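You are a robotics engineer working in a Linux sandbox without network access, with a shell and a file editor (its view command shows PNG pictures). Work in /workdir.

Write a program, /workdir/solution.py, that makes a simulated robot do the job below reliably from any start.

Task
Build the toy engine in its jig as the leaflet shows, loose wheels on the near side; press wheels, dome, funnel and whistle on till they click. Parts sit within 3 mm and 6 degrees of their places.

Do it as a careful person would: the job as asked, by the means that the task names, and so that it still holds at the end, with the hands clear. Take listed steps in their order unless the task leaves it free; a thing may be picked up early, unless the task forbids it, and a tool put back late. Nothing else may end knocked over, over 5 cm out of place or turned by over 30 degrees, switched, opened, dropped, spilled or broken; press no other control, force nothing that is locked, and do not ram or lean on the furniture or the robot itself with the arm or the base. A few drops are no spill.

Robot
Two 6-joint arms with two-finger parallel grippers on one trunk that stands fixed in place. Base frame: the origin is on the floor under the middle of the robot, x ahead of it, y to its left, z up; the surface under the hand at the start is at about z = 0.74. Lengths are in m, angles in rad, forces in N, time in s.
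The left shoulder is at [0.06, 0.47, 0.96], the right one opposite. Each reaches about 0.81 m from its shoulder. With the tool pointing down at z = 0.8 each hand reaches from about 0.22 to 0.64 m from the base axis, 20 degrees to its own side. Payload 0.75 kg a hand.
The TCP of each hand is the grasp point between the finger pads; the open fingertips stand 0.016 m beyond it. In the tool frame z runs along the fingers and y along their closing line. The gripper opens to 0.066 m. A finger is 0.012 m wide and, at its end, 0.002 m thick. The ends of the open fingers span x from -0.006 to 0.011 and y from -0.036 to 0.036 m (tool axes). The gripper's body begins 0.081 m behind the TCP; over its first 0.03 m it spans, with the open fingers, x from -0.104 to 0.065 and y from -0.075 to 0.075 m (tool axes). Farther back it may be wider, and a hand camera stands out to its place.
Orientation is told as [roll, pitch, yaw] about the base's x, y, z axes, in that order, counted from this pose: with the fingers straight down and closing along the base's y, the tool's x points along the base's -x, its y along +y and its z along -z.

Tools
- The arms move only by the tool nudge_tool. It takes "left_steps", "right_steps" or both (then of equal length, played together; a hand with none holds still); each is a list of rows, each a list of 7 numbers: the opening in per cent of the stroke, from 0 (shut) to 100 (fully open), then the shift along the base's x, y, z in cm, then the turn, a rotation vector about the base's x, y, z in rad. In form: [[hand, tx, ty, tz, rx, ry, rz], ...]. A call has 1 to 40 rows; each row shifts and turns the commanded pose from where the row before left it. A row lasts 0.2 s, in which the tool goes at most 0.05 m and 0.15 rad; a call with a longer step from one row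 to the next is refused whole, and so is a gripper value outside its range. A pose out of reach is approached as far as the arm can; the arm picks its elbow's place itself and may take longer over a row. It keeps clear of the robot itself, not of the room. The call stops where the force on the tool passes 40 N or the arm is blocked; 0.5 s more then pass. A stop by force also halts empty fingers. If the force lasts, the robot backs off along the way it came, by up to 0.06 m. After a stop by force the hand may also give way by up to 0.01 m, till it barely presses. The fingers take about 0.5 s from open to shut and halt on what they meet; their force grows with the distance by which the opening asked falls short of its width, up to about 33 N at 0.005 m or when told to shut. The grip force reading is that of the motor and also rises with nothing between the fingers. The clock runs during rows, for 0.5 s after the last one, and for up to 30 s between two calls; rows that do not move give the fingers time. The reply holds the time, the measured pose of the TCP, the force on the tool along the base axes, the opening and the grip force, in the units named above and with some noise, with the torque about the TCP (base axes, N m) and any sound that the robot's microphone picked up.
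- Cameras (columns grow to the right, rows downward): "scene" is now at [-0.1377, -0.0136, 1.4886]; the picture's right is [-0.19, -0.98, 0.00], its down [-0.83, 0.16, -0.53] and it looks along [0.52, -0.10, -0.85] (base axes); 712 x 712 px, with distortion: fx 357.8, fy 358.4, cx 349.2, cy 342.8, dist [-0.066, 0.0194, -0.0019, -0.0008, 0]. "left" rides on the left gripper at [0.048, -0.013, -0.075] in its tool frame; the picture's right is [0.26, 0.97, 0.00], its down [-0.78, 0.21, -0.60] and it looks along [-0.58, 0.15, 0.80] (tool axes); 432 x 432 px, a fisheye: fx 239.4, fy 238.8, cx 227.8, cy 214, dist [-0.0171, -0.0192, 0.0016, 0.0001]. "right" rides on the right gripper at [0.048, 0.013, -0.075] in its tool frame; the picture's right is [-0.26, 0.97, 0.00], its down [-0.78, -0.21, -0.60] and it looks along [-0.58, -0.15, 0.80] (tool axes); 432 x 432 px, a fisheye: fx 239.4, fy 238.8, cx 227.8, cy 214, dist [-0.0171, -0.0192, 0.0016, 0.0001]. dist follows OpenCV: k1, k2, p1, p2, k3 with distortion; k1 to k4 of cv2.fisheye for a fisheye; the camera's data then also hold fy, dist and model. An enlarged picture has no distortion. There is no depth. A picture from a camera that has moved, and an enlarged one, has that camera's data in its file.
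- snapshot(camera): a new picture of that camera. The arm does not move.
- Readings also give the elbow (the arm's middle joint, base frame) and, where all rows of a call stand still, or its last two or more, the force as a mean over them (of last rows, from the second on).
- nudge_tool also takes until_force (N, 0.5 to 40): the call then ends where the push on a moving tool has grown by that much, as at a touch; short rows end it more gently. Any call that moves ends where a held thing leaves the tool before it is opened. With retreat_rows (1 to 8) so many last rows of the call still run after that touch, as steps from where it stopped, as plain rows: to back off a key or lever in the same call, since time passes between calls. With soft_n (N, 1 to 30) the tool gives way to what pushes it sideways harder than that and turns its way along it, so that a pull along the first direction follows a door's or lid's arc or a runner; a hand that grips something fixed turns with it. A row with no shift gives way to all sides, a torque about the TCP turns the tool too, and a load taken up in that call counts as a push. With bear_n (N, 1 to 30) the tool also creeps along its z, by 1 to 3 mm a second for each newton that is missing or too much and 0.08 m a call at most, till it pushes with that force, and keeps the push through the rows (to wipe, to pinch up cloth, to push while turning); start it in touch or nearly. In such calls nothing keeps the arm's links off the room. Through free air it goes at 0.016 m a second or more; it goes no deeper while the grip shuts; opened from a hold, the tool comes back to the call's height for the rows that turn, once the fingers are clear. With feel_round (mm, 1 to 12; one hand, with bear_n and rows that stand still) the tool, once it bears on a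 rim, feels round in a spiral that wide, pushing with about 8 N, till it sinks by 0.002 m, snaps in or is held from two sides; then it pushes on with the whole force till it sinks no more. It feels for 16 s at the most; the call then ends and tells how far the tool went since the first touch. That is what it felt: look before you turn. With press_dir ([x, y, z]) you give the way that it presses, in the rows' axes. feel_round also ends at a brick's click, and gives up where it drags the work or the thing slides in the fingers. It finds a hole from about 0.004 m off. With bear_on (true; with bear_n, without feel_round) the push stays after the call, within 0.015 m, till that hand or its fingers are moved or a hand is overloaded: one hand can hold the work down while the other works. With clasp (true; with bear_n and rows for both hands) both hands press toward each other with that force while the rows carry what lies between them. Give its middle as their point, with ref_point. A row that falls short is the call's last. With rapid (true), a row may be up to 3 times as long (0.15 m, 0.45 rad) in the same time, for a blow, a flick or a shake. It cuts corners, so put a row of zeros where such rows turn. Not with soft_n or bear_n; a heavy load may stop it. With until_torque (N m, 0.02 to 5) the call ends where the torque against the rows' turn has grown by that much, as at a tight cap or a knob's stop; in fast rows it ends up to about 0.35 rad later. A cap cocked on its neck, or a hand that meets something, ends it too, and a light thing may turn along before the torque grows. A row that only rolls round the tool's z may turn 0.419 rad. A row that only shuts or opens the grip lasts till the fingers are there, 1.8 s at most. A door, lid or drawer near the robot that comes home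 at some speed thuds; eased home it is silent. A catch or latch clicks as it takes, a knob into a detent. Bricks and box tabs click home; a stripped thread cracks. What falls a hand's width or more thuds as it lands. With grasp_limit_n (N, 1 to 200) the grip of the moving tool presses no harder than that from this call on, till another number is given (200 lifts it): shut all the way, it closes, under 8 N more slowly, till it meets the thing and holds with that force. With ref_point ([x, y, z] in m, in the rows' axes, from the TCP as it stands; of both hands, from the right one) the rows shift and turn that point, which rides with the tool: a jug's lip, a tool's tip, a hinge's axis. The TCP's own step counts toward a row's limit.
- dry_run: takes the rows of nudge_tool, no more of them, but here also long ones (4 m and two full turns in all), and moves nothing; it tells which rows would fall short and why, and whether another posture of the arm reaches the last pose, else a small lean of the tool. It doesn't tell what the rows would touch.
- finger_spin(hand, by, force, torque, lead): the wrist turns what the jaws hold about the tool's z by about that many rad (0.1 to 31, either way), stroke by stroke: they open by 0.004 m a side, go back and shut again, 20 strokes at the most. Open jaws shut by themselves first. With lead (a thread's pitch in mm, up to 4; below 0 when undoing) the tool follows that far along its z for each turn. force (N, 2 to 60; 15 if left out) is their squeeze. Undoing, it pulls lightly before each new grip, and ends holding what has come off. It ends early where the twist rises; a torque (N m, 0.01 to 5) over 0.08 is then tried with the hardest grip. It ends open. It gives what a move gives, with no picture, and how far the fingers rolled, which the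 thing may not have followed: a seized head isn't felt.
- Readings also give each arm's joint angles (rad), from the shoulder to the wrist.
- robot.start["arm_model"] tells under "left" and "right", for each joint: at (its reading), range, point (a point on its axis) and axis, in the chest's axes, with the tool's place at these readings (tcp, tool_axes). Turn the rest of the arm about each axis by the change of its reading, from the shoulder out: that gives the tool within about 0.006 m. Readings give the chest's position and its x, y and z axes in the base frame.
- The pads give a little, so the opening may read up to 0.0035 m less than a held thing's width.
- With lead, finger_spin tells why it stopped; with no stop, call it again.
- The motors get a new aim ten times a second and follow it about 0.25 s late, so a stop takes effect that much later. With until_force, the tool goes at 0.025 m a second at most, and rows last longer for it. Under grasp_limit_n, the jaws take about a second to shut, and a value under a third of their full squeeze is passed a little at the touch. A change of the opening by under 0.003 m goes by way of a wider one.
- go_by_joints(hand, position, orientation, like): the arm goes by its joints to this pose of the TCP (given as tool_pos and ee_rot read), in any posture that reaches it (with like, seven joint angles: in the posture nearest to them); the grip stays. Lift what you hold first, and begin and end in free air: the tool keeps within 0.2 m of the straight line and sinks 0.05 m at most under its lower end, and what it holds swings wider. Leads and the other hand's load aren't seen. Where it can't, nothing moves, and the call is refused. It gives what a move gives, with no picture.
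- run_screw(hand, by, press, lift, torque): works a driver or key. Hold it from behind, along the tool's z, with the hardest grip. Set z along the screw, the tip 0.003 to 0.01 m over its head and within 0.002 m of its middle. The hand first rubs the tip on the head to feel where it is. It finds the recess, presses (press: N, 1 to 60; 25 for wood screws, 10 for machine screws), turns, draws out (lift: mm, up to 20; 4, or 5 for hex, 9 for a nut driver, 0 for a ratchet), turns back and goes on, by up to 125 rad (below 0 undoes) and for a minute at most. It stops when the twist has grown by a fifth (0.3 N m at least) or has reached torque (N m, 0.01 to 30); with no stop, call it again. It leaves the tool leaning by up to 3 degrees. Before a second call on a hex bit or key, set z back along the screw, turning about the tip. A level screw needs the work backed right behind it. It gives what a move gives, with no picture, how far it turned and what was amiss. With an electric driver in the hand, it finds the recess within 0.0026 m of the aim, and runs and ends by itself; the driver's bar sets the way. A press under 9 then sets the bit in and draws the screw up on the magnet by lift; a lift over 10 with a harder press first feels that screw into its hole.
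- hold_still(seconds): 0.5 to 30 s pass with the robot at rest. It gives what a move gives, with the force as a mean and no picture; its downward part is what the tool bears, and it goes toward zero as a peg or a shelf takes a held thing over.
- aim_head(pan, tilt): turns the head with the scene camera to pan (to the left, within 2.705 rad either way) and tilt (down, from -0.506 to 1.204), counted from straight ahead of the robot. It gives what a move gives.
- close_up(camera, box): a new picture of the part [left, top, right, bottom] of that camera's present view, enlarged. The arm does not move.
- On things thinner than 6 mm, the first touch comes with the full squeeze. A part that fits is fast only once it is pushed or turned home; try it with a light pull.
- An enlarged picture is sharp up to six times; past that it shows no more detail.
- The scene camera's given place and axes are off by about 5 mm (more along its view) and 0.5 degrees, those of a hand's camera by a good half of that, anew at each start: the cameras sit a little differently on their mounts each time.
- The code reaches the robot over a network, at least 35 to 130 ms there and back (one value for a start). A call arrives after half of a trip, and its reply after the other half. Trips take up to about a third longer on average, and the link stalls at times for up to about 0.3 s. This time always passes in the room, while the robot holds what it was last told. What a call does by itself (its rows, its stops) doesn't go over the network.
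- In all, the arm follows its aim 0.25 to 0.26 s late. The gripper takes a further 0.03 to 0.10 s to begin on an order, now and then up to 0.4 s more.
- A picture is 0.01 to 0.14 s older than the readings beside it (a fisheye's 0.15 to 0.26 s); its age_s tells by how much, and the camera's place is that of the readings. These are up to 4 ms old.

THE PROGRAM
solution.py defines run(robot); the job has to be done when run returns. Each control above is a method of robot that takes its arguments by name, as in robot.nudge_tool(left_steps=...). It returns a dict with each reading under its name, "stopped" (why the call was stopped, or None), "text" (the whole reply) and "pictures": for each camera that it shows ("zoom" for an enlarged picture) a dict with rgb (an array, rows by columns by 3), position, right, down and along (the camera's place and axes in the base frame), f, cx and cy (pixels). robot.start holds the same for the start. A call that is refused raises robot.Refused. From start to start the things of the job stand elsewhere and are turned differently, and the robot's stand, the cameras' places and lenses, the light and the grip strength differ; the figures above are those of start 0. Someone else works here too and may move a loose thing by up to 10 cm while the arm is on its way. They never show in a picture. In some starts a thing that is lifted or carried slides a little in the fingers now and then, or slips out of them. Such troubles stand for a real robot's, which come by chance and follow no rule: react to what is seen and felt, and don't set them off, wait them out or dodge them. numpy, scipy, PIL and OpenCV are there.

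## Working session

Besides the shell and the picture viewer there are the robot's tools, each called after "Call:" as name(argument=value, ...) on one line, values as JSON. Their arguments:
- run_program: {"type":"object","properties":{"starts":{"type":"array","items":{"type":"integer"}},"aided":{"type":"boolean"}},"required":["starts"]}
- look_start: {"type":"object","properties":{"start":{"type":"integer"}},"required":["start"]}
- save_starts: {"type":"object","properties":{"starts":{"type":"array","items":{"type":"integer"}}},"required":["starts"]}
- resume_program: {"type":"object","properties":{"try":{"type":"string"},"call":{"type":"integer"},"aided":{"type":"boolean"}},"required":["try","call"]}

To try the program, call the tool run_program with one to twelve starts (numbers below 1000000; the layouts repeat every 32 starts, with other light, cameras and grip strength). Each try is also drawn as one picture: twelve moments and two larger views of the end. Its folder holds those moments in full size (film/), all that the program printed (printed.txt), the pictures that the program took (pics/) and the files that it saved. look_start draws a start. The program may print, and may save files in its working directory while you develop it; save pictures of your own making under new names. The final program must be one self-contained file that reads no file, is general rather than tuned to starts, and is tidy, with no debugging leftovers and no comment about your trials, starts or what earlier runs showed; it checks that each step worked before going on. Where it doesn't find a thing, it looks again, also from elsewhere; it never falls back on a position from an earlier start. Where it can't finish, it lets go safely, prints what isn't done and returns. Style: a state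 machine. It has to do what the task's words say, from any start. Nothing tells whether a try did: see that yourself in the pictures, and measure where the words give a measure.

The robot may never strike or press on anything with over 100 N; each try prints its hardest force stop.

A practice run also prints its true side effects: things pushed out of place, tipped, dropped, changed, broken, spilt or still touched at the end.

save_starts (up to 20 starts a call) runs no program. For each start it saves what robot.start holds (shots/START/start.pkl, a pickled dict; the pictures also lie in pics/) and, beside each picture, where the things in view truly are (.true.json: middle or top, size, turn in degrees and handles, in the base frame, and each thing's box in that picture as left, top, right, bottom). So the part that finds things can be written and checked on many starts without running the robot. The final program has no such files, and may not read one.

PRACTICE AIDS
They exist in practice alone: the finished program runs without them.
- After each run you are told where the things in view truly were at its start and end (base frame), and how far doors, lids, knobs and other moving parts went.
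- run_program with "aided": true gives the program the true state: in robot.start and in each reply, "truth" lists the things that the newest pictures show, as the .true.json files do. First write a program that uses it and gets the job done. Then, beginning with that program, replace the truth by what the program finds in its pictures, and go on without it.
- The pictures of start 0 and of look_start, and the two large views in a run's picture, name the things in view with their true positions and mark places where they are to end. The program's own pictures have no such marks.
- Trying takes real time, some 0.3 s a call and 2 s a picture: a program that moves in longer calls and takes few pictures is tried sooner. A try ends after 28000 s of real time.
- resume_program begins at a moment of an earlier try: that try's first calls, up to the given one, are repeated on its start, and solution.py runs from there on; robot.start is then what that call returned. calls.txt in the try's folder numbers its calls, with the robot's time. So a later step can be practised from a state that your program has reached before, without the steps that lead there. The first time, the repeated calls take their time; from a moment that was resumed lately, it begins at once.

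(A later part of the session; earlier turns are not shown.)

```bash
cd /workdir && cat src/h_eyes.py
```

```text
# ----------------------------------------------------------------------------- seeing

class Bore:
    """A wheel seen so closely that it hides everything but what shows through its hole."""

    colour, margin = "wood", 0.0

    def __init__(self, place):
        self.pose = place

    def hides(self, eye, points, skin=0):
        eye, points = apply(inv(self.pose), eye), apply(inv(self.pose), points)
        crossings = [eye + (points - eye) * ((depth - eye[2]) / (points - eye)[:, 2:]).clip(0, 1) for depth in (0.7 * MM, 11.3 * MM)]
        return np.linalg.norm(np.array(crossings)[..., :2], axis=-1).max(0) > 4.15 * MM


class Eyes:
    """Keeps the world up to date with the head camera and the hands' cameras."""

    def __init__(self, link, world):
        self.link, self.world, self.mats = link, world, {}

    def head_view(self):
        view = View(self.link.call("snapshot", camera="scene")["pictures"]["scene"])
        view.balance(self.world.mat_points())
        return view

    def enlarged(self, camera, whole, point, radius):
        """A camera's enlarged view of a ball about a point."""
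        half = np.clip(whole.focal[0] * radius / norm(point - whole.eye), 36, whole.size.min() / 2)
        u, v = whole.project(point).clip(half, whole.size - half)
        box = [int(u - half), int(v - half), int(u + half), int(v + half)]
        view = View(self.link.call("close_up", camera=camera, box=box)["pictures"]["zoom"])
        view.pose, view.mat, view.fingers = whole.pose @ inv(whole.given) @ view.pose, whole.mat, whole.fingers
        if camera == "scene":
            view.balance(self.world.mat_points(), whole.mat)
        return view

    def find_jig(self):
        """Finds the jig where the head looks, and the leaflet behind it. Tells whether the jig was there."""
        world, ahead = self.world, 0.7 * self.link.readings["head pan, tilt"][0]
        world.jig = pose((0.48, ahead, TABLE))
        whole = self.head_view()
        for offset in (0, 0.08, -0.08, 0.18, -0.18):
            world.jig = pose((0.48, ahead + offset, TABLE))
            world.jig = Match([whole], world.engine(), [], world.jig[:3, 3], spread_of((0.05, 0.05, 0), (0, 0, 0.03))).motion @ world.jig
            close = self.enlarged("scene", whole, world.jig[:3, 3] + Z * 0.05, 0.19)
            match = Match([close], world.engine(), [], world.jig[:3, 3], spread_of((0.005, 0.005, 0), (0, 0, 0.02)))
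            if match.score > 0.6:
                world.jig = match.motion @ world.jig
                break
        else:
            return False
        guesses = [shifted(world.jig, np.array([x, y, 0])) for x in (0.2, 0.3) for y in (-0.07, 0.07)]
        matches = [(Match([whole], [Body(LEAFLET, guess, "white")], world.engine(), guess[:3, 3],
                          spread_of((0.04, 0.04, 0), (0, 0, 0.15))), guess) for guess in guesses]
        match, guess = max(matches, key=lambda pair: pair[0].score)
        world.leaflet = match.motion @ guess
        return True

    def survey(self, fallen):
        """Checks each loose part with the head camera, and looks for those that are not where they were."""
        world, whole, jig = self.world, self.head_view(), self.world.jig[:3, 3]
        if fallen:
            self.review(whole)
        views = [self.enlarged("scene", whole, np.array([x, jig[1] + y, TABLE]), radius)
                 for x, radius in ((0.63, 0.25), (0.36, 0.26)) for y in (0, 0.38, -0.38)]
        ground = Ground(views, jig[:2] - (0.245, 0.62), jig[:2] + (0.37, 0.62), world.fixtures() + world.engine())
        unseen = [thing for thing in world.loose_things() if ground.hidden(thing)]
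        gone = [thing for thing in world.loose_things() if thing not in unseen and not ground.confirms(thing, world.bodies(thing))]
        world.things = [thing for thing in world.things if thing not in gone + unseen]
        ground.cover(world.loose())
        for thing in ground.find(world.missing(), world.bodies(), fallen):
            thing.relays = max([other.relays for other in gone if other.kind is thing.kind], default=0)
            world.things.append(thing)
        for thing in unseen:
            if thing.kind in world.missing() and all(norm(thing.middle - other.middle) > 0.02 for other in world.things):
                world.things.append(thing)

    def review(self, whole):
        """Sees whether the parts that are not home are still on the engine, and whether a lost one fell into its place."""
        world, step = self.world, self.world.next_step
        view = self.enlarged("scene", whole, world.jig[:3, 3] + Z * 0.07, 0.15)
        if step and step.kind in world.missing():
            world.things.append(Thing(step.kind, world.jig @ step.place, step))
        for thing in world.unsecured():
            if not (thing.kind is AXLE and world.in_line(WHEEL, thing.step) or self.sight_seated(view, thing)):
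                world.things.remove(thing)

    def hand_view(self, arm):
        self.link.call("hold_still", seconds=0.5)
        arm.read()
        view = View(self.link.call("snapshot", camera=arm.hand)["pictures"][arm.hand])
        view.ride(arm)
        view.balance(self.world.mat_points(), self.mats.get(arm.hand))
        self.mats[arm.hand] = view.mat
        return view

    def sight_engine(self, arm, view, without=None):
        """Matches the engine and learns from it. Gives the motion from where it is believed to be to where it is seen."""
        doubt = 2 * arm.calibration.camera_doubt(arm.hand, arm.q) + np.diag(np.repeat([0.8 * MM, 0.003], 3) ** 2)
        match = Match([view], self.world.engine(without), view.fingers + self.world.loose() + (without.bodies if without else []),
                      view.eye, np.linalg.cholesky(doubt))
        if match.score < 0.55 or match.count < 40:
            return None
        seen = inv(match.motion) @ view.pose
        arm.calibration.add_sighting(arm.hand, arm.q, seen, match.covariance)
        view.ride(arm)
        return view.pose @ inv(seen)

    @staticmethod
    def sight_fingers(arm, view):
        """Learns the camera's mount from how it sees the fingers."""
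        view.pose = arm.calibration.mount(arm.hand)
        match = Match([view], finger_bodies(np.eye(4), arm.gap), [], view.eye, spread_of(3 * MM, 0.005))
        if match.score > 0.6:
            arm.calibration.add_mount(arm.hand, inv(match.motion) @ view.pose, match.covariance)

    def locate(self, view, thing, spread, least=0.62, farthest=np.inf):
        """Matches a part where it is believed to be. Tells whether it was there."""
        match = Match([view], thing.bodies, view.fingers + self.world.bodies(thing), thing.middle, spread)
        if match.score < least or match.count < 12 or np.abs(match.amounts).max() > farthest:
            return False
        thing.pose = match.motion @ thing.pose
        return True

    def sight_seated(self, view, thing):
        """Matches a part on the engine, in its place or short of it. Tells whether it was there."""
        if thing.kind is AXLE:
            return self.sight_axle(view, thing, 0.42)
        spreads = [(2, 0.6, 0.8)] if thing.kind is WHEEL else [(0.8, 0.6, 1.5), (0.8, 0.6, 7)]
        return any(self.locate(view, thing, spread_of(np.array(spread) * MM, 0), 0.6, farthest=3.5) for spread in spreads)

    def locate_loose(self, arm, view, thing, shift, turn):
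        height = np.sqrt(arm.calibration.camera_doubt(arm.hand, arm.q)[2, 2] + (0.5 * MM) ** 2)
        return self.locate(view, thing, spread_of((shift, shift, height), (0, 0, 0 if thing.kind.round and thing.upright else turn)))

    def search(self, view, point, radius, kinds, fallen, without=None):
        """The parts of some kinds that a hand's view shows about a point, beside those that are known."""
        known = view.fingers + self.world.bodies(without)
        return Ground([view], point[:2] - radius, point[:2] + radius, known).find(kinds, known, fallen)

    def sight_held(self, view, load):
        """Matches the part in the fingers, as it was taken or as it has slid since. Tells whether it was there."""
        tool, kind = load.arm.tool, load.thing.kind
        place = tool @ inv(load.taken)

        def match(slide, swing, tilt):
            spread = np.kron(np.eye(2), tool[:3, :3]) @ spread_of((slide, 0.4 * MM, slide), (tilt, swing, tilt))
            if kind is AXLE:
                spread[:3] -= 0.9 * np.outer(place[:3, 2], place[:3, 2]) @ spread[:3]
            return Match([view], kind.bodies(place), view.fingers + self.world.bodies(load.thing),
                         apply(tool, (PAD_MIDDLE, 0, FINGERTIP - 3 * MM)), spread, plain=kind is AXLE)

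        least, steady = 0.45 if kind is AXLE else 0.6, match(0.5 * MM, 0.008, 0.005)
        slid = max((match(*sizes) for sizes in ((1.5 * MM, 0.03, 0.015), (5 * MM, 0.2, 0.02))),
                   key=lambda option: option.score) if steady.score < 0.85 else steady
        best = slid if slid.score > (steady.score + 0.15 if steady.score > least else least + 0.05) else steady
        if best.score > (least if kind is AXLE or best is not steady else 0.85):
            load.hold = inv(best.motion @ place) @ tool
            load.taken = load.taken if best is steady else load.hold
        return best.score > least

    def sight_axle(self, view, axle, least):
        """Matches an axle's shaft in its slot, where it tips over the chassis' far edge. Tells whether it was there."""
        motions = np.array([[0.6 * MM, 0, 0, 0, 0, 0], [0.7 * MM, 0, 0, 0, 0.045, 0], [0, 0.4 * MM, 0, 0, 0, 0],
                            [0, 0, 0, 0, 0, 0.01], [0, 0, 0.2 * MM, 0, 0, 0]]).T
        match = Match([view], axle.bodies[1:], view.fingers + self.world.bodies(axle),
                      apply(self.world.jig, (0.02, axle.step.y, 0.028)), np.kron(np.eye(2), self.world.jig[:3, :3]) @ motions, plain=True)
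        if match.score > least:
            axle.pose = match.motion @ axle.pose
        return match.score > least

    def sight_through_wheel(self, load, axle):
        """Matches the held wheel's hole and the axle's end that shows in it. Tells whether that end was there."""
        view = self.enlarged(load.arm.hand, self.hand_view(load.arm), apply(load.place, WHEEL.middle), 0.013)
        hole = Match([view], [Body(WHEEL_FACE, load.place, "red")], [], load.place[:3, 3], spread_of(0.6 * MM, 0), plain=True)
        if hole.score > 0.5:
            load.hold = inv(hole.motion @ load.place) @ load.arm.tool
        end = Match([view], axle.bodies[1:], [Bore(load.place)], apply(axle.pose, Z * AXLE.height),
                    spread_of((0.2 * MM, 0.8 * MM, 1.2 * MM), 0), plain=True)
        if end.score > 0.4:
            axle.pose = end.motion @ axle.pose
        return end.score > 0.25
```

```bash
cd /workdir && cat src/i_hands.py src/j_job.py
```

```text
# ----------------------------------------------------------------------------- handling

RETRY_OFFSETS = np.array([(0, 0, 0), (0, 0, 0), (0, 1.3, 0.012), (0, -1.3, -0.012), (1.3, 0, -0.012), (-1.3, 0, 0.012)]) * (MM, MM, 1)


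class Load:
    """A part in the fingers. hold is where the hand is seen to be in the part's frame, and taken is where it closed."""

    def __init__(self, arm, thing, grasp, hold):
        self.arm, self.thing, self.grasp, self.hold, self.taken = arm, thing, grasp, hold, hold

    @property
    def place(self):
        return self.arm.tool @ inv(self.hold)

    @property
    def firm(self):
        return -5 * MM < self.arm.gap - self.grasp.width < 3 * MM


class Hands:
    """What the arms can do with the parts. One arm works at a time, while the other is parked."""

    def __init__(self, link, eyes, arms, world):
        self.link, self.eyes, self.arms, self.world = link, eyes, arms, world
        self.calibrated, self.out, self.load, self.way_out = set(), None, None, None

    def along(self, vector):
        """A vector of the jig's frame in the world."""
        return self.world.jig[:3, :3] @ vector

    def park(self):
        if self.out:
            self.travel(self.out, PARKING[self.out.hand], self.out.opening)
            self.out = None

    def travel(self, arm, tool, opening=0.0):
        """Takes the hand to a pose by a way that clears everything, once the other arm is out of the way."""
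        if self.out is not arm:
            self.park()
            self.out = arm
        goal = arm.calibration.joints(arm.hand, tool)
        if not np.isfinite(goal).all():
            raise Trouble(f"a pose is out of the {arm.hand} arm's reach")
        load = self.load.thing.kind.bodies(inv(self.load.hold)) if self.load else []
        cluster = Cluster(hand_bodies(np.eye(4), max(arm.opening, arm.gap, opening)) + load)
        planner = Planner(self.world, self.arms, self.world.bodies(self.load and self.load.thing))
        route = planner.route(arm, cluster, goal, 0.02 if arm in self.calibrated else 0.045)
        arm.opening, self.way_out = opening, None
        arm.swing(*route)

    def outlooks(self, arm, point, count):
        """Postures, well above everything, in which the hand's camera looks at a point."""
        random, planner, postures = np.random.default_rng(0), Planner(self.world, self.arms, self.world.bodies()), []
        toward = unit((SHOULDERS[arm.hand] - point) * (1, 1, 0))
        for _ in range(20 * count):
            place = point + toward * random.uniform(0, 0.3) + random.uniform((-0.1, -0.1, 0.12), (0.1, 0.1, 0.26))
            tool = pose(place, rot(np.r_[random.normal(0, 0.45, 2), 0]) @ rot(Z * random.uniform(-np.pi, np.pi)) @ DOWN)
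            camera, q = tool @ CAMERA_MOUNTS[arm.hand], arm.reach(tool)
            if strain(q) < 2 and camera[:3, 2] @ unit(point + Z * 0.04 - camera[:3, 3]) > 0.88 and len(postures) < count:
                room, height = planner.clearance(arm, hand_cluster(66), q, 0.05)
                postures += [(q, tool, point - camera[:3, 3])] if room >= 0.05 and height > 0.11 else []
        return postures

    def calibrate(self, arm):
        """Looks at the jig from the postures that tell the most about the arm, and at the fingers."""
        def worth(k):
            distance = norm(postures[k][2])
            noise = np.repeat([distance ** 2 * 0.01, distance * 0.008], 3) ** 2
            return np.linalg.slogdet(arm.calibration.camera_doubt(arm.hand, postures[k][0]) / noise + np.eye(6))[1]

        postures, seen = self.outlooks(arm, self.world.jig[:3, 3], 150), 0
        for gap in [FULL_GAP, 0.02, 0.04] * 4:
            if seen < 7 and postures:
                self.travel(arm, postures.pop(max(range(len(postures)), key=worth))[1], opening=gap)
                view = self.eyes.hand_view(arm)
                seen += self.eyes.sight_engine(arm, view) is not None
                self.eyes.sight_fingers(arm, view)
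        if seen < 4:
            raise Trouble(f"the {arm.hand} hand's camera does not find the jig")
        self.calibrated.add(arm)

    def sweep(self, fallen):
        """Looks over the table with the hands' cameras till all parts are found, first where the head cannot see."""
        jig = self.world.jig[:3, 3]
        for places in ([(-0.2, 0.12), (-0.2, 0.38)], [(0.1, 0.08), (0.12, 0.38), (-0.05, 0.3)]):
            for (arm, side), (x, y) in itertools.product(zip(self.arms, (1, -1)), places):
                point = jig + (x, side * y, 0)
                if self.world.missing() and (postures := self.outlooks(arm, point, 60)):
                    self.travel(arm, min(postures, key=lambda posture: unit(posture[2])[2])[1], opening=FULL_GAP)
                    self.world.things += self.eyes.search(self.eyes.hand_view(arm), point, 0.2, self.world.missing(), fallen)

    def grasp(self, thing, choice):
        """Closes the fingers on a part. Tells whether it still lay where the choice was made for."""
        arm, grasp, turn = choice.arm, choice.grasp, inv(thing.pose) @ choice.place
        self.travel(arm, shifted(choice.tool @ BACK, Z * 0.025), opening=grasp.opening)
        for doubt, back in ((3 * MM, 0.022), (1 * MM, 0.004)):
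            view = self.eyes.hand_view(arm)
            if not self.eyes.locate_loose(arm, view, thing, doubt, 12 * doubt):
                found = self.eyes.search(view, thing.middle, 0.14, [thing.kind], not thing.upright, without=thing)
                if not found:
                    raise Trouble(f"the {thing.kind.name} is not where it was")
                thing.pose = found[0].pose
                self.withdraw()
                return False
            target = thing.pose @ turn @ grasp.tool
            self.way_out = target @ BACK
            arm.glide(target @ pose(-Z * back))
        arm.settle(target @ pose(-Z * back), tolerance(1.5, 1.5, 1.5, 0.03), PADS)
        arm.settle(target, tolerance(1, 1, 0.8, 0.03), PADS)
        arm.set_gap(0)
        off, closing = difference(inv(thing.pose @ turn) @ arm.tool, grasp.tool), grasp.tool[:3, 1]
        hold = stepped(grasp.tool, np.r_[off[:3] - closing * (off[:3] @ closing), closing * (off[3:] @ closing)])
        load = Load(arm, thing, grasp, hold)
        if not load.firm:
            arm.set_gap(grasp.opening)
            grasp.cost += 1
            raise Trouble(f"the fingers did not close squarely on the {thing.kind.name}")
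        self.load, self.way_out = load, shifted(arm.tool, Z * LIFT)
        return True

    def withdraw(self):
        """Takes the hand out of the narrow place where it is, if it is in one."""
        if self.way_out is not None:
            target, self.way_out = self.way_out, None
            self.out.glide(target)

    def let_go(self, force=np.zeros(3)):
        """Opens the fingers, while they bear with a force, so far that they keep as clear of the part as of its neighbours."""
        load, arm = self.load, self.load.arm
        planner = Planner(self.world, self.arms, self.world.bodies(load.thing))

        def room(gap):
            cluster = hand_cluster(round(gap / MM))
            return min([(gap - load.grasp.width) / 2] + [planner.obstacles.clearance(cluster, arm.tool @ back, 0.01) + 1 * MM
                                                         for back in (np.eye(4), BACK)])

        arm.bear(force, PADS)
        load.thing.pose = load.place
        self.load, self.way_out = None, arm.tool @ BACK
        arm.set_gap(max(np.linspace(load.grasp.release, min(load.grasp.width + 0.022, FULL_GAP), 8), key=room))
        self.withdraw()

    def look(self, seat=np.eye(4)):
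        """Sees how the part is held. Gives its seat on the engine, as the same picture shows it."""
        load, view = self.load, self.eyes.hand_view(self.load.arm)
        load.thing.pose = load.place
        fix = self.eyes.sight_engine(load.arm, view)
        close = self.eyes.enlarged(load.arm.hand, view, load.thing.middle, 0.035) if load.thing.kind is AXLE else view
        if not (load.firm and self.eyes.sight_held(close, load)):
            raise Trouble(f"the {load.thing.kind.name} is not in the fingers as it was")
        return view, seat if fix is None else fix @ seat

    def set_down(self, choice):
        """Lowers the part till the table bears it; from higher up if it does not show how it is held."""
        load, arm = self.load, self.load.arm
        self.travel(arm, pose(Z * 0.035) @ choice.place @ load.hold)
        doubt = 1.5 * MM if self.eyes.sight_held(self.eyes.hand_view(arm), load) else 0.012
        target = choice.place @ load.hold
        self.way_out = shifted(target, Z * LIFT)
        arm.glide(shifted(target, Z * (4 * MM + 2 * doubt)))
        arm.advance(target, PADS, -Z, -doubt, 2.5 * MM, 2.5 * MM)
        self.let_go()
        load.thing.pose, load.thing.relays = choice.place, load.thing.relays + 1
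        if not self.eyes.locate_loose(arm, self.eyes.hand_view(arm), load.thing, 3 * MM, 0.2):
            raise Trouble(f"the {load.thing.kind.name} does not lie as it was set down")

    def unload(self):
        """Backs the hand out and sets down what it holds; a part that has left the fingers counts as missing."""
        self.withdraw()
        load = self.load
        if load and not load.firm:
            self.load = None
            self.world.things.remove(load.thing)
        elif load:
            load.thing.pose = load.place
            plan = plan_unloading(self.world, self.arms, load.thing, Choice(0, load.arm, load.grasp.slid(load.hold), load.place))
            if not plan:
                raise Trouble(f"there is no place to put the {load.thing.kind.name} down")
            self.set_down(plan.put)

    def rake(self, plan):
        """Slides the footplate out against a part and back."""
        arm = self.load.arm
        start = self.way_out = shifted(arm.tool, Z * 3 * MM)
        plan.raked.relays += 1
        arm.glide(start)
        arm.glide(shifted(start, plan.put.tool[:3, 3] - plan.pick.tool[:3, 3]), 0.007)
        arm.glide(start, 0.012)
        arm.advance(start, PADS, -Z, -4 * MM, 2 * MM, 1.5 * MM)
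        self.let_go()

    def hover(self, step, choice, offset):
        """Brings the part to an offset from its place. Gives that place, in a turn that suits how it is now held."""
        load = self.load
        for _ in range(3):
            place = pose(-Z * step.short) @ choice.place
            self.travel(load.arm, pose(self.along(offset)) @ place @ load.hold)
            view, _ = self.look()
            if (np.abs(difference(load.hold, choice.grasp.tool)) < tolerance(2, 2, 2, 0.04)).all():
                break
            planner = Planner(self.world, [load.arm], self.world.bodies(load.thing))
            choices = planner.fits(step, [(load.arm, load.grasp.slid(load.hold))]).ranked(1)
            if not choices:
                raise Trouble(f"the {step.kind.name} has slid too far in the fingers")
            choice = choices[0]
            if norm(difference(pose(-Z * step.short) @ choice.place, place)) < 0.01:
                break
        return view, place

    def fit(self, step, choice):
        """Lowers the part onto the engine, searching a little if it lands on a rim. A cap is then pressed home."""
        load, arm = self.load, self.load.arm
        _, place = self.hover(step, choice, step.aside + Z * (step.catches[0] + 0.012))
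        self.way_out, middle = arm.tool, apply(self.world.jig, (0, step.y, step.place[2, 3]))
        self.link.clicked()
        for x, y, turn in RETRY_OFFSETS:
            arm.glide(pose(self.along(step.aside) + Z * (step.catches[0] + 0.005)) @ place @ load.hold)
            seated = self.look(place)[1] @ load.hold
            if self.lower(step, motion(np.r_[self.along(step.aside) + (x, y, 0), 0, 0, turn], middle) @ seated, apply(inv(seated), middle)):
                break
            arm.relax()
        else:
            raise Trouble(f"{step} does not go in")
        if step.kind in CAPS:
            load.thing.home = self.press(arm, apply(inv(load.hold), load.thing.kind.middle))
        if step.kind is AXLE:
            self.rest_axle(seated)
        self.let_go(self.along(-3 * X) * (step.kind is AXLE))
        load.thing.pose, load.thing.step = place, step

    def lower(self, step, target, point):
        """Goes down past each catch in short strides. Tells whether the part got to its place."""
        arm = self.load.arm
        for catch in step.catches:
            if not arm.advance(target, point, -Z, catch + 2.5 * MM, 8 * MM, 8 * MM):
                return False
            arm.settle(shifted(target, Z * (catch + 2 * MM)), tolerance(0.5, 0.5, 2, 0.008), point, tries=3)
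            if not arm.advance(target, point, -Z, max(catch - 5 * MM, step.short), 2 * MM, 4 * MM):
                return False
        if not arm.advance(target, point, -Z, max(3 * MM, step.short), 8 * MM, 8 * MM):
            return step.kind in CAPS
        if step.kind is not AXLE:
            arm.advance(target, point, -Z, step.short or -1.5 * MM, 1.5 * MM, 2.5 * MM)
        return True

    def rest_axle(self, level):
        """An axle only just balances in its slot: its wheel end is laid down first, and drawn against the chassis."""
        arm = self.load.arm
        dipped = shifted(motion(np.r_[0, 0, 0, self.along(Y) * 2.5 * DEG], apply(level, PADS)) @ level, Z * 1.4 * MM)
        arm.glide(shifted(dipped, self.along(np.array([2.5, 0, 1.5]) * MM)))
        arm.advance(dipped, PADS, self.along(-X), -4 * MM, 2 * MM, 5 * MM)

    def press(self, arm, point):
        """Bears down harder and harder. Tells whether something has clicked."""
        for force in (5, 9, 14, 20):
            arm.bear(-Z * force, point)
            if self.link.clicked():
                return True
        return False

    def thread(self, step, choice):
        """Slides the wheel onto its axle, which is watched through the wheel's hole."""
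        load, arm, axle = self.load, self.load.arm, self.world.in_line(AXLE, step)
        view, place = self.hover(step, choice, np.array([-0.025, 0, 0.042]))
        seen = self.eyes.sight_axle(self.eyes.enlarged(arm.hand, view, apply(axle.pose, Z * 0.06), 0.016), axle, 0.3)

        def before_end(distance):
            turn = rot(turn_between(place[:3, 2], axle.pose[:3, 2]))
            return pose(apply(axle.pose, Z * (AXLE.height + distance)), turn @ place[:3, :3]) @ load.hold

        self.way_out, fine = before_end(0.018), tolerance(0.6, 0.2, 0.2, 0.005)
        arm.glide(before_end(0.014))
        arm.settle(before_end(0.009), tolerance(2, 1, 1, 0.015), inv(load.hold)[:3, 3], tries=4)
        for allowed in np.linspace(0.45, 1.4, 10) * MM:
            seen, point = self.eyes.sight_through_wheel(load, axle) or seen, inv(load.hold)[:3, 3]
            miss, way = arm.miss(before_end(0), point)[:3], -axle.pose[:3, 2]
            left = miss @ way
            if seen and left < 3.5 * MM and norm(miss - way * left) < allowed:
                break
            arm.steer(arm.miss(before_end(max(left - 4 * MM, 2.3 * MM)), point), point, fine)
        else:
            raise Trouble(f"{step} does not line up with its axle")
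        arm.steer(0.5 * np.r_[miss - way * left, 0, 0, 0], point, fine, way * (left + 3.5 * MM))
        start, end = arm.tool, pose(self.along(np.array([-2.3, 0, 0.5]) * MM)) @ place @ load.hold
        for share in (0.3, 0.65, 1):
            arm.steer(arm.miss(stepped(start, difference(end, start) * share), point), point, fine)
        self.let_go()
        load.thing.pose, load.thing.step, axle.pose = place, step, self.world.jig @ axle.step.place

    def poke(self, thing, hub, radius, stroke):
        """Pushes a part toward its place with the shut fingers, and stays there. Tells how far short they came to rest."""
        thing.pose = self.world.jig @ thing.step.place
        choice = Planner(self.world, self.arms, self.world.bodies(thing)).pokes(thing, apply(thing.pose, hub), radius, stroke)
        if not choice:
            return None
        arm, start = choice.arm, shifted(choice.tool, -stroke)
        self.travel(arm, shifted(start, Z * 0.025))
        self.way_out = arm.tool
        self.eyes.sight_engine(arm, self.eyes.hand_view(arm), without=thing)
        arm.glide(shifted(start, Z * 5 * MM))
        arm.settle(start, tolerance(1.5, 1.5, 1, 0.03), PADS, tries=3)
        arm.advance(choice.tool, PADS, unit(stroke), -4 * MM, 3 * MM, 4.5 * MM)
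        return arm.miss(choice.tool, PADS)[:3] @ unit(stroke)

    def push_flush(self, axle):
        """Pushes an axle in till its fixed wheel lies against the chassis."""
        if self.poke(axle, np.zeros(3), 0.015, self.along(-X * 0.011)) is not None:
            self.out.relax()
            self.out.shift(self.along(X * 4 * MM))
            self.withdraw()

    def push_down(self, thing):
        """Pushes a part down from above, beside the peg if that stands out of it."""
        top = Z * thing.kind.height + X * 0.013 * (thing.kind in (SMOKEBOX, CAB, ROOF))
        high = max(0, thing.middle[2] - apply(self.world.jig @ thing.step.place, thing.kind.middle)[2])
        self.link.clicked()
        if (short := self.poke(thing, top, 0, -Z * (high + 8 * MM))) is None:
            raise Trouble(f"no hand can get at {thing.step} to press it")
        thing.home = self.press(self.out, PADS) if thing.kind in CAPS else short < 2 * MM
        self.out.relax()
        self.withdraw()

    def pinch(self, wheel, bearing, grip):
        """Presses a wheel onto its axle: one fingertip bears on the far wheel's tread while the other closes on the hub."""
        world, axle = self.world, self.world.in_line(AXLE, wheel.step)
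        others = [body for thing in world.things if thing not in (wheel, axle) for body in thing.bodies]
        choice = Planner(world, self.arms, world.fixtures() + [Body(JIG, world.jig)] + others).pinches(wheel.step)
        if not choice:
            raise Trouble(f"no hand can get at {wheel.step} to press it")
        arm, outward, tip = choice.arm, choice.place[:3, 2], inv(choice.grasp.tool)[:3, 3]
        self.travel(arm, shifted(choice.tool, outward * 0.025), opening=FULL_GAP)
        self.way_out = arm.tool
        arm.glide(shifted(choice.tool, outward * 0.007))
        view = self.eyes.hand_view(arm)
        self.eyes.sight_engine(arm, view)
        wheel.pose = world.jig @ shifted(wheel.step.place, -X * 2 * MM)
        if not self.eyes.locate(view, wheel, spread_of((2 * MM, 0.4 * MM, 0.4 * MM), 0), 0.5):
            raise Trouble(f"{wheel.step} does not show")
        hub = apply(inv(world.jig) @ wheel.pose, Z * WHEEL.height)[0]
        target = shifted(choice.tool, self.along(X * (hub + 0.0357)))
        arm.settle(shifted(target, outward * 3 * MM), tolerance(0.5, 1, 1, 0.01), tip)
        arm.settle(shifted(target, outward * 0.5 * MM), tolerance(0.4, 0.8, 0.5, 0.01), tip)
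        self.link.clicked()
        for force, drag in ((2.5, 2), (5, 4), (8, 5), (bearing, 5.5)):
            arm.bear(-outward * force - self.along(X) * drag, tip)
        arm.set_gap(arm.gap - 6.5 * MM, grip)
        arm.relax()
        arm.set_gap(FULL_GAP)
        self.withdraw()
        wheel.home = axle.home = self.link.clicked()

    def inspect(self, thing):
        """Checks, with the hand that has just let go, that a part is on the engine, and whether it is right down."""
        view, level = self.eyes.hand_view(self.out), thing.middle[2]
        self.eyes.sight_engine(self.out, view, without=thing)
        if not (thing.home or self.eyes.sight_seated(view, thing)):
            raise Trouble(f"{thing.step} does not show in its place")
        if thing.kind not in (AXLE, WHEEL, *CAPS):
            thing.home = thing.middle[2] < level + 2.5 * MM


# ----------------------------------------------------------------------------- the job

SETBACKS_A_STEP = 8
PINCH_FORCES = ((12, 9), (18, 14), (22, 16))


class Job:
    """The state machine: each state does one thing, checks it, and returns the next state."""

    def __init__(self, robot):
        self.link, self.world = Link(robot), World()
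        calibration = Calibration(np.array([0.48, 0, TABLE + 0.04]))
        self.arms = [Arm(self.link, hand, calibration) for hand in HANDS]
        self.eyes = Eyes(self.link, self.world)
        self.hands = Hands(self.link, self.eyes, self.arms, self.world)
        self.plan, self.unsure, self.setbacks = None, False, Counter()

    def run(self, state):
        while state:
            try:
                state = state()
            except Trouble as trouble:
                print(f"Setback: {trouble}.")
                self.setbacks[self.world.next_step] += 1
                state = self.recover if self.setbacks[self.world.next_step] <= SETBACKS_A_STEP else self.give_up

    def start(self):
        """Clears the view and finds the jig, turning the head if need be, and then the parts."""
        for arm in self.arms:
            arm.swing(arm.reach(PARKING[arm.hand]))
        for pan in (None, 0.0, 0.3, -0.3):
            if pan is not None:
                self.link.call("aim_head", pan=pan, tilt=1.0)
            if self.eyes.find_jig():
                self.eyes.survey(fallen=False)
                return self.calibrate
        self.world.jig = None
        raise Trouble("the jig is not to be seen")

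    def calibrate(self):
        for arm in self.arms[::-1]:
            if arm not in self.hands.calibrated:
                self.hands.calibrate(arm)
        self.hands.sweep(fallen=False)
        return self.choose

    def choose(self):
        world, step = self.world, self.world.next_step
        if len(self.hands.calibrated) < len(self.arms):
            return self.calibrate
        if self.unsure:
            return self.survey
        if world.unsecured() and not any(map(world.lacks, STEPS[:6])):
            return self.press
        if step is None:
            return self.finish
        self.plan = (step is STEPS[0] or step.kind is PLATE) and plan_ahead(world, self.arms, step) or plan_step(world, self.arms, step)
        if not self.plan:
            raise Trouble(f"there is no way to fit {step}")
        return self.pick

    def pick(self):
        if not self.hands.grasp(self.plan.thing, self.plan.pick):
            return self.choose
        if self.plan.raked:
            return self.rake
        self.hands.withdraw()
        return self.fit if self.plan.step else self.set_down

    def set_down(self):
        self.hands.set_down(self.plan.put)
        return self.choose

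    def rake(self):
        self.hands.rake(self.plan)
        return self.survey

    def fit(self):
        (self.hands.thread if self.plan.step.kind is WHEEL else self.hands.fit)(self.plan.step, self.plan.put)
        return self.inspect

    def inspect(self):
        self.hands.inspect(self.plan.thing)
        return self.choose

    def press(self):
        """Presses home a part that has not clicked or is not right down, harder at each try."""
        thing = self.world.unsecured()[0]
        thing.presses += 1
        if thing.kind is WHEEL:
            self.hands.push_flush(self.world.in_line(AXLE, thing.step))
            self.hands.pinch(thing, *PINCH_FORCES[min(thing.presses, len(PINCH_FORCES)) - 1])
        else:
            self.hands.push_down(thing)
        if not thing.home and thing.presses > 1:
            raise Trouble(f"{thing.step} does not go home")
        return self.choose

    def survey(self):
        self.hands.park()
        self.eyes.survey(fallen=True)
        self.hands.sweep(fallen=True)
        self.unsure = False
        return self.choose

    def recover(self):
        """Backs the hand out, and puts down what it still holds."""
        if self.world.jig is None:
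            return self.start
        self.unsure = True
        self.hands.unload()
        return self.choose

    def finish(self):
        self.hands.park()
        whole = self.eyes.head_view()
        view = self.eyes.enlarged("scene", whole, self.world.jig[:3, 3] + Z * 0.08, 0.15)
        unseen = [str(thing.step) for thing in self.world.things if thing.kind in (WHEEL, *CAPS) and not self.eyes.sight_seated(view, thing)]
        print("The engine is built." if not unseen else f"All is fitted, but the last picture does not confirm {', '.join(unseen)}.")

    def give_up(self):
        """Lets go safely and tells what is not done."""
        for action in (self.hands.unload, self.hands.unload, self.hands.park) if self.world.jig is not None else ():
            with contextlib.suppress(Trouble):
                action()
        print("Not done:", ", ".join(str(step) for step in STEPS if self.world.lacks(step) or not self.world.part_of(step).home))


def run(robot):
    job = Job(robot)
    job.run(job.start)
```

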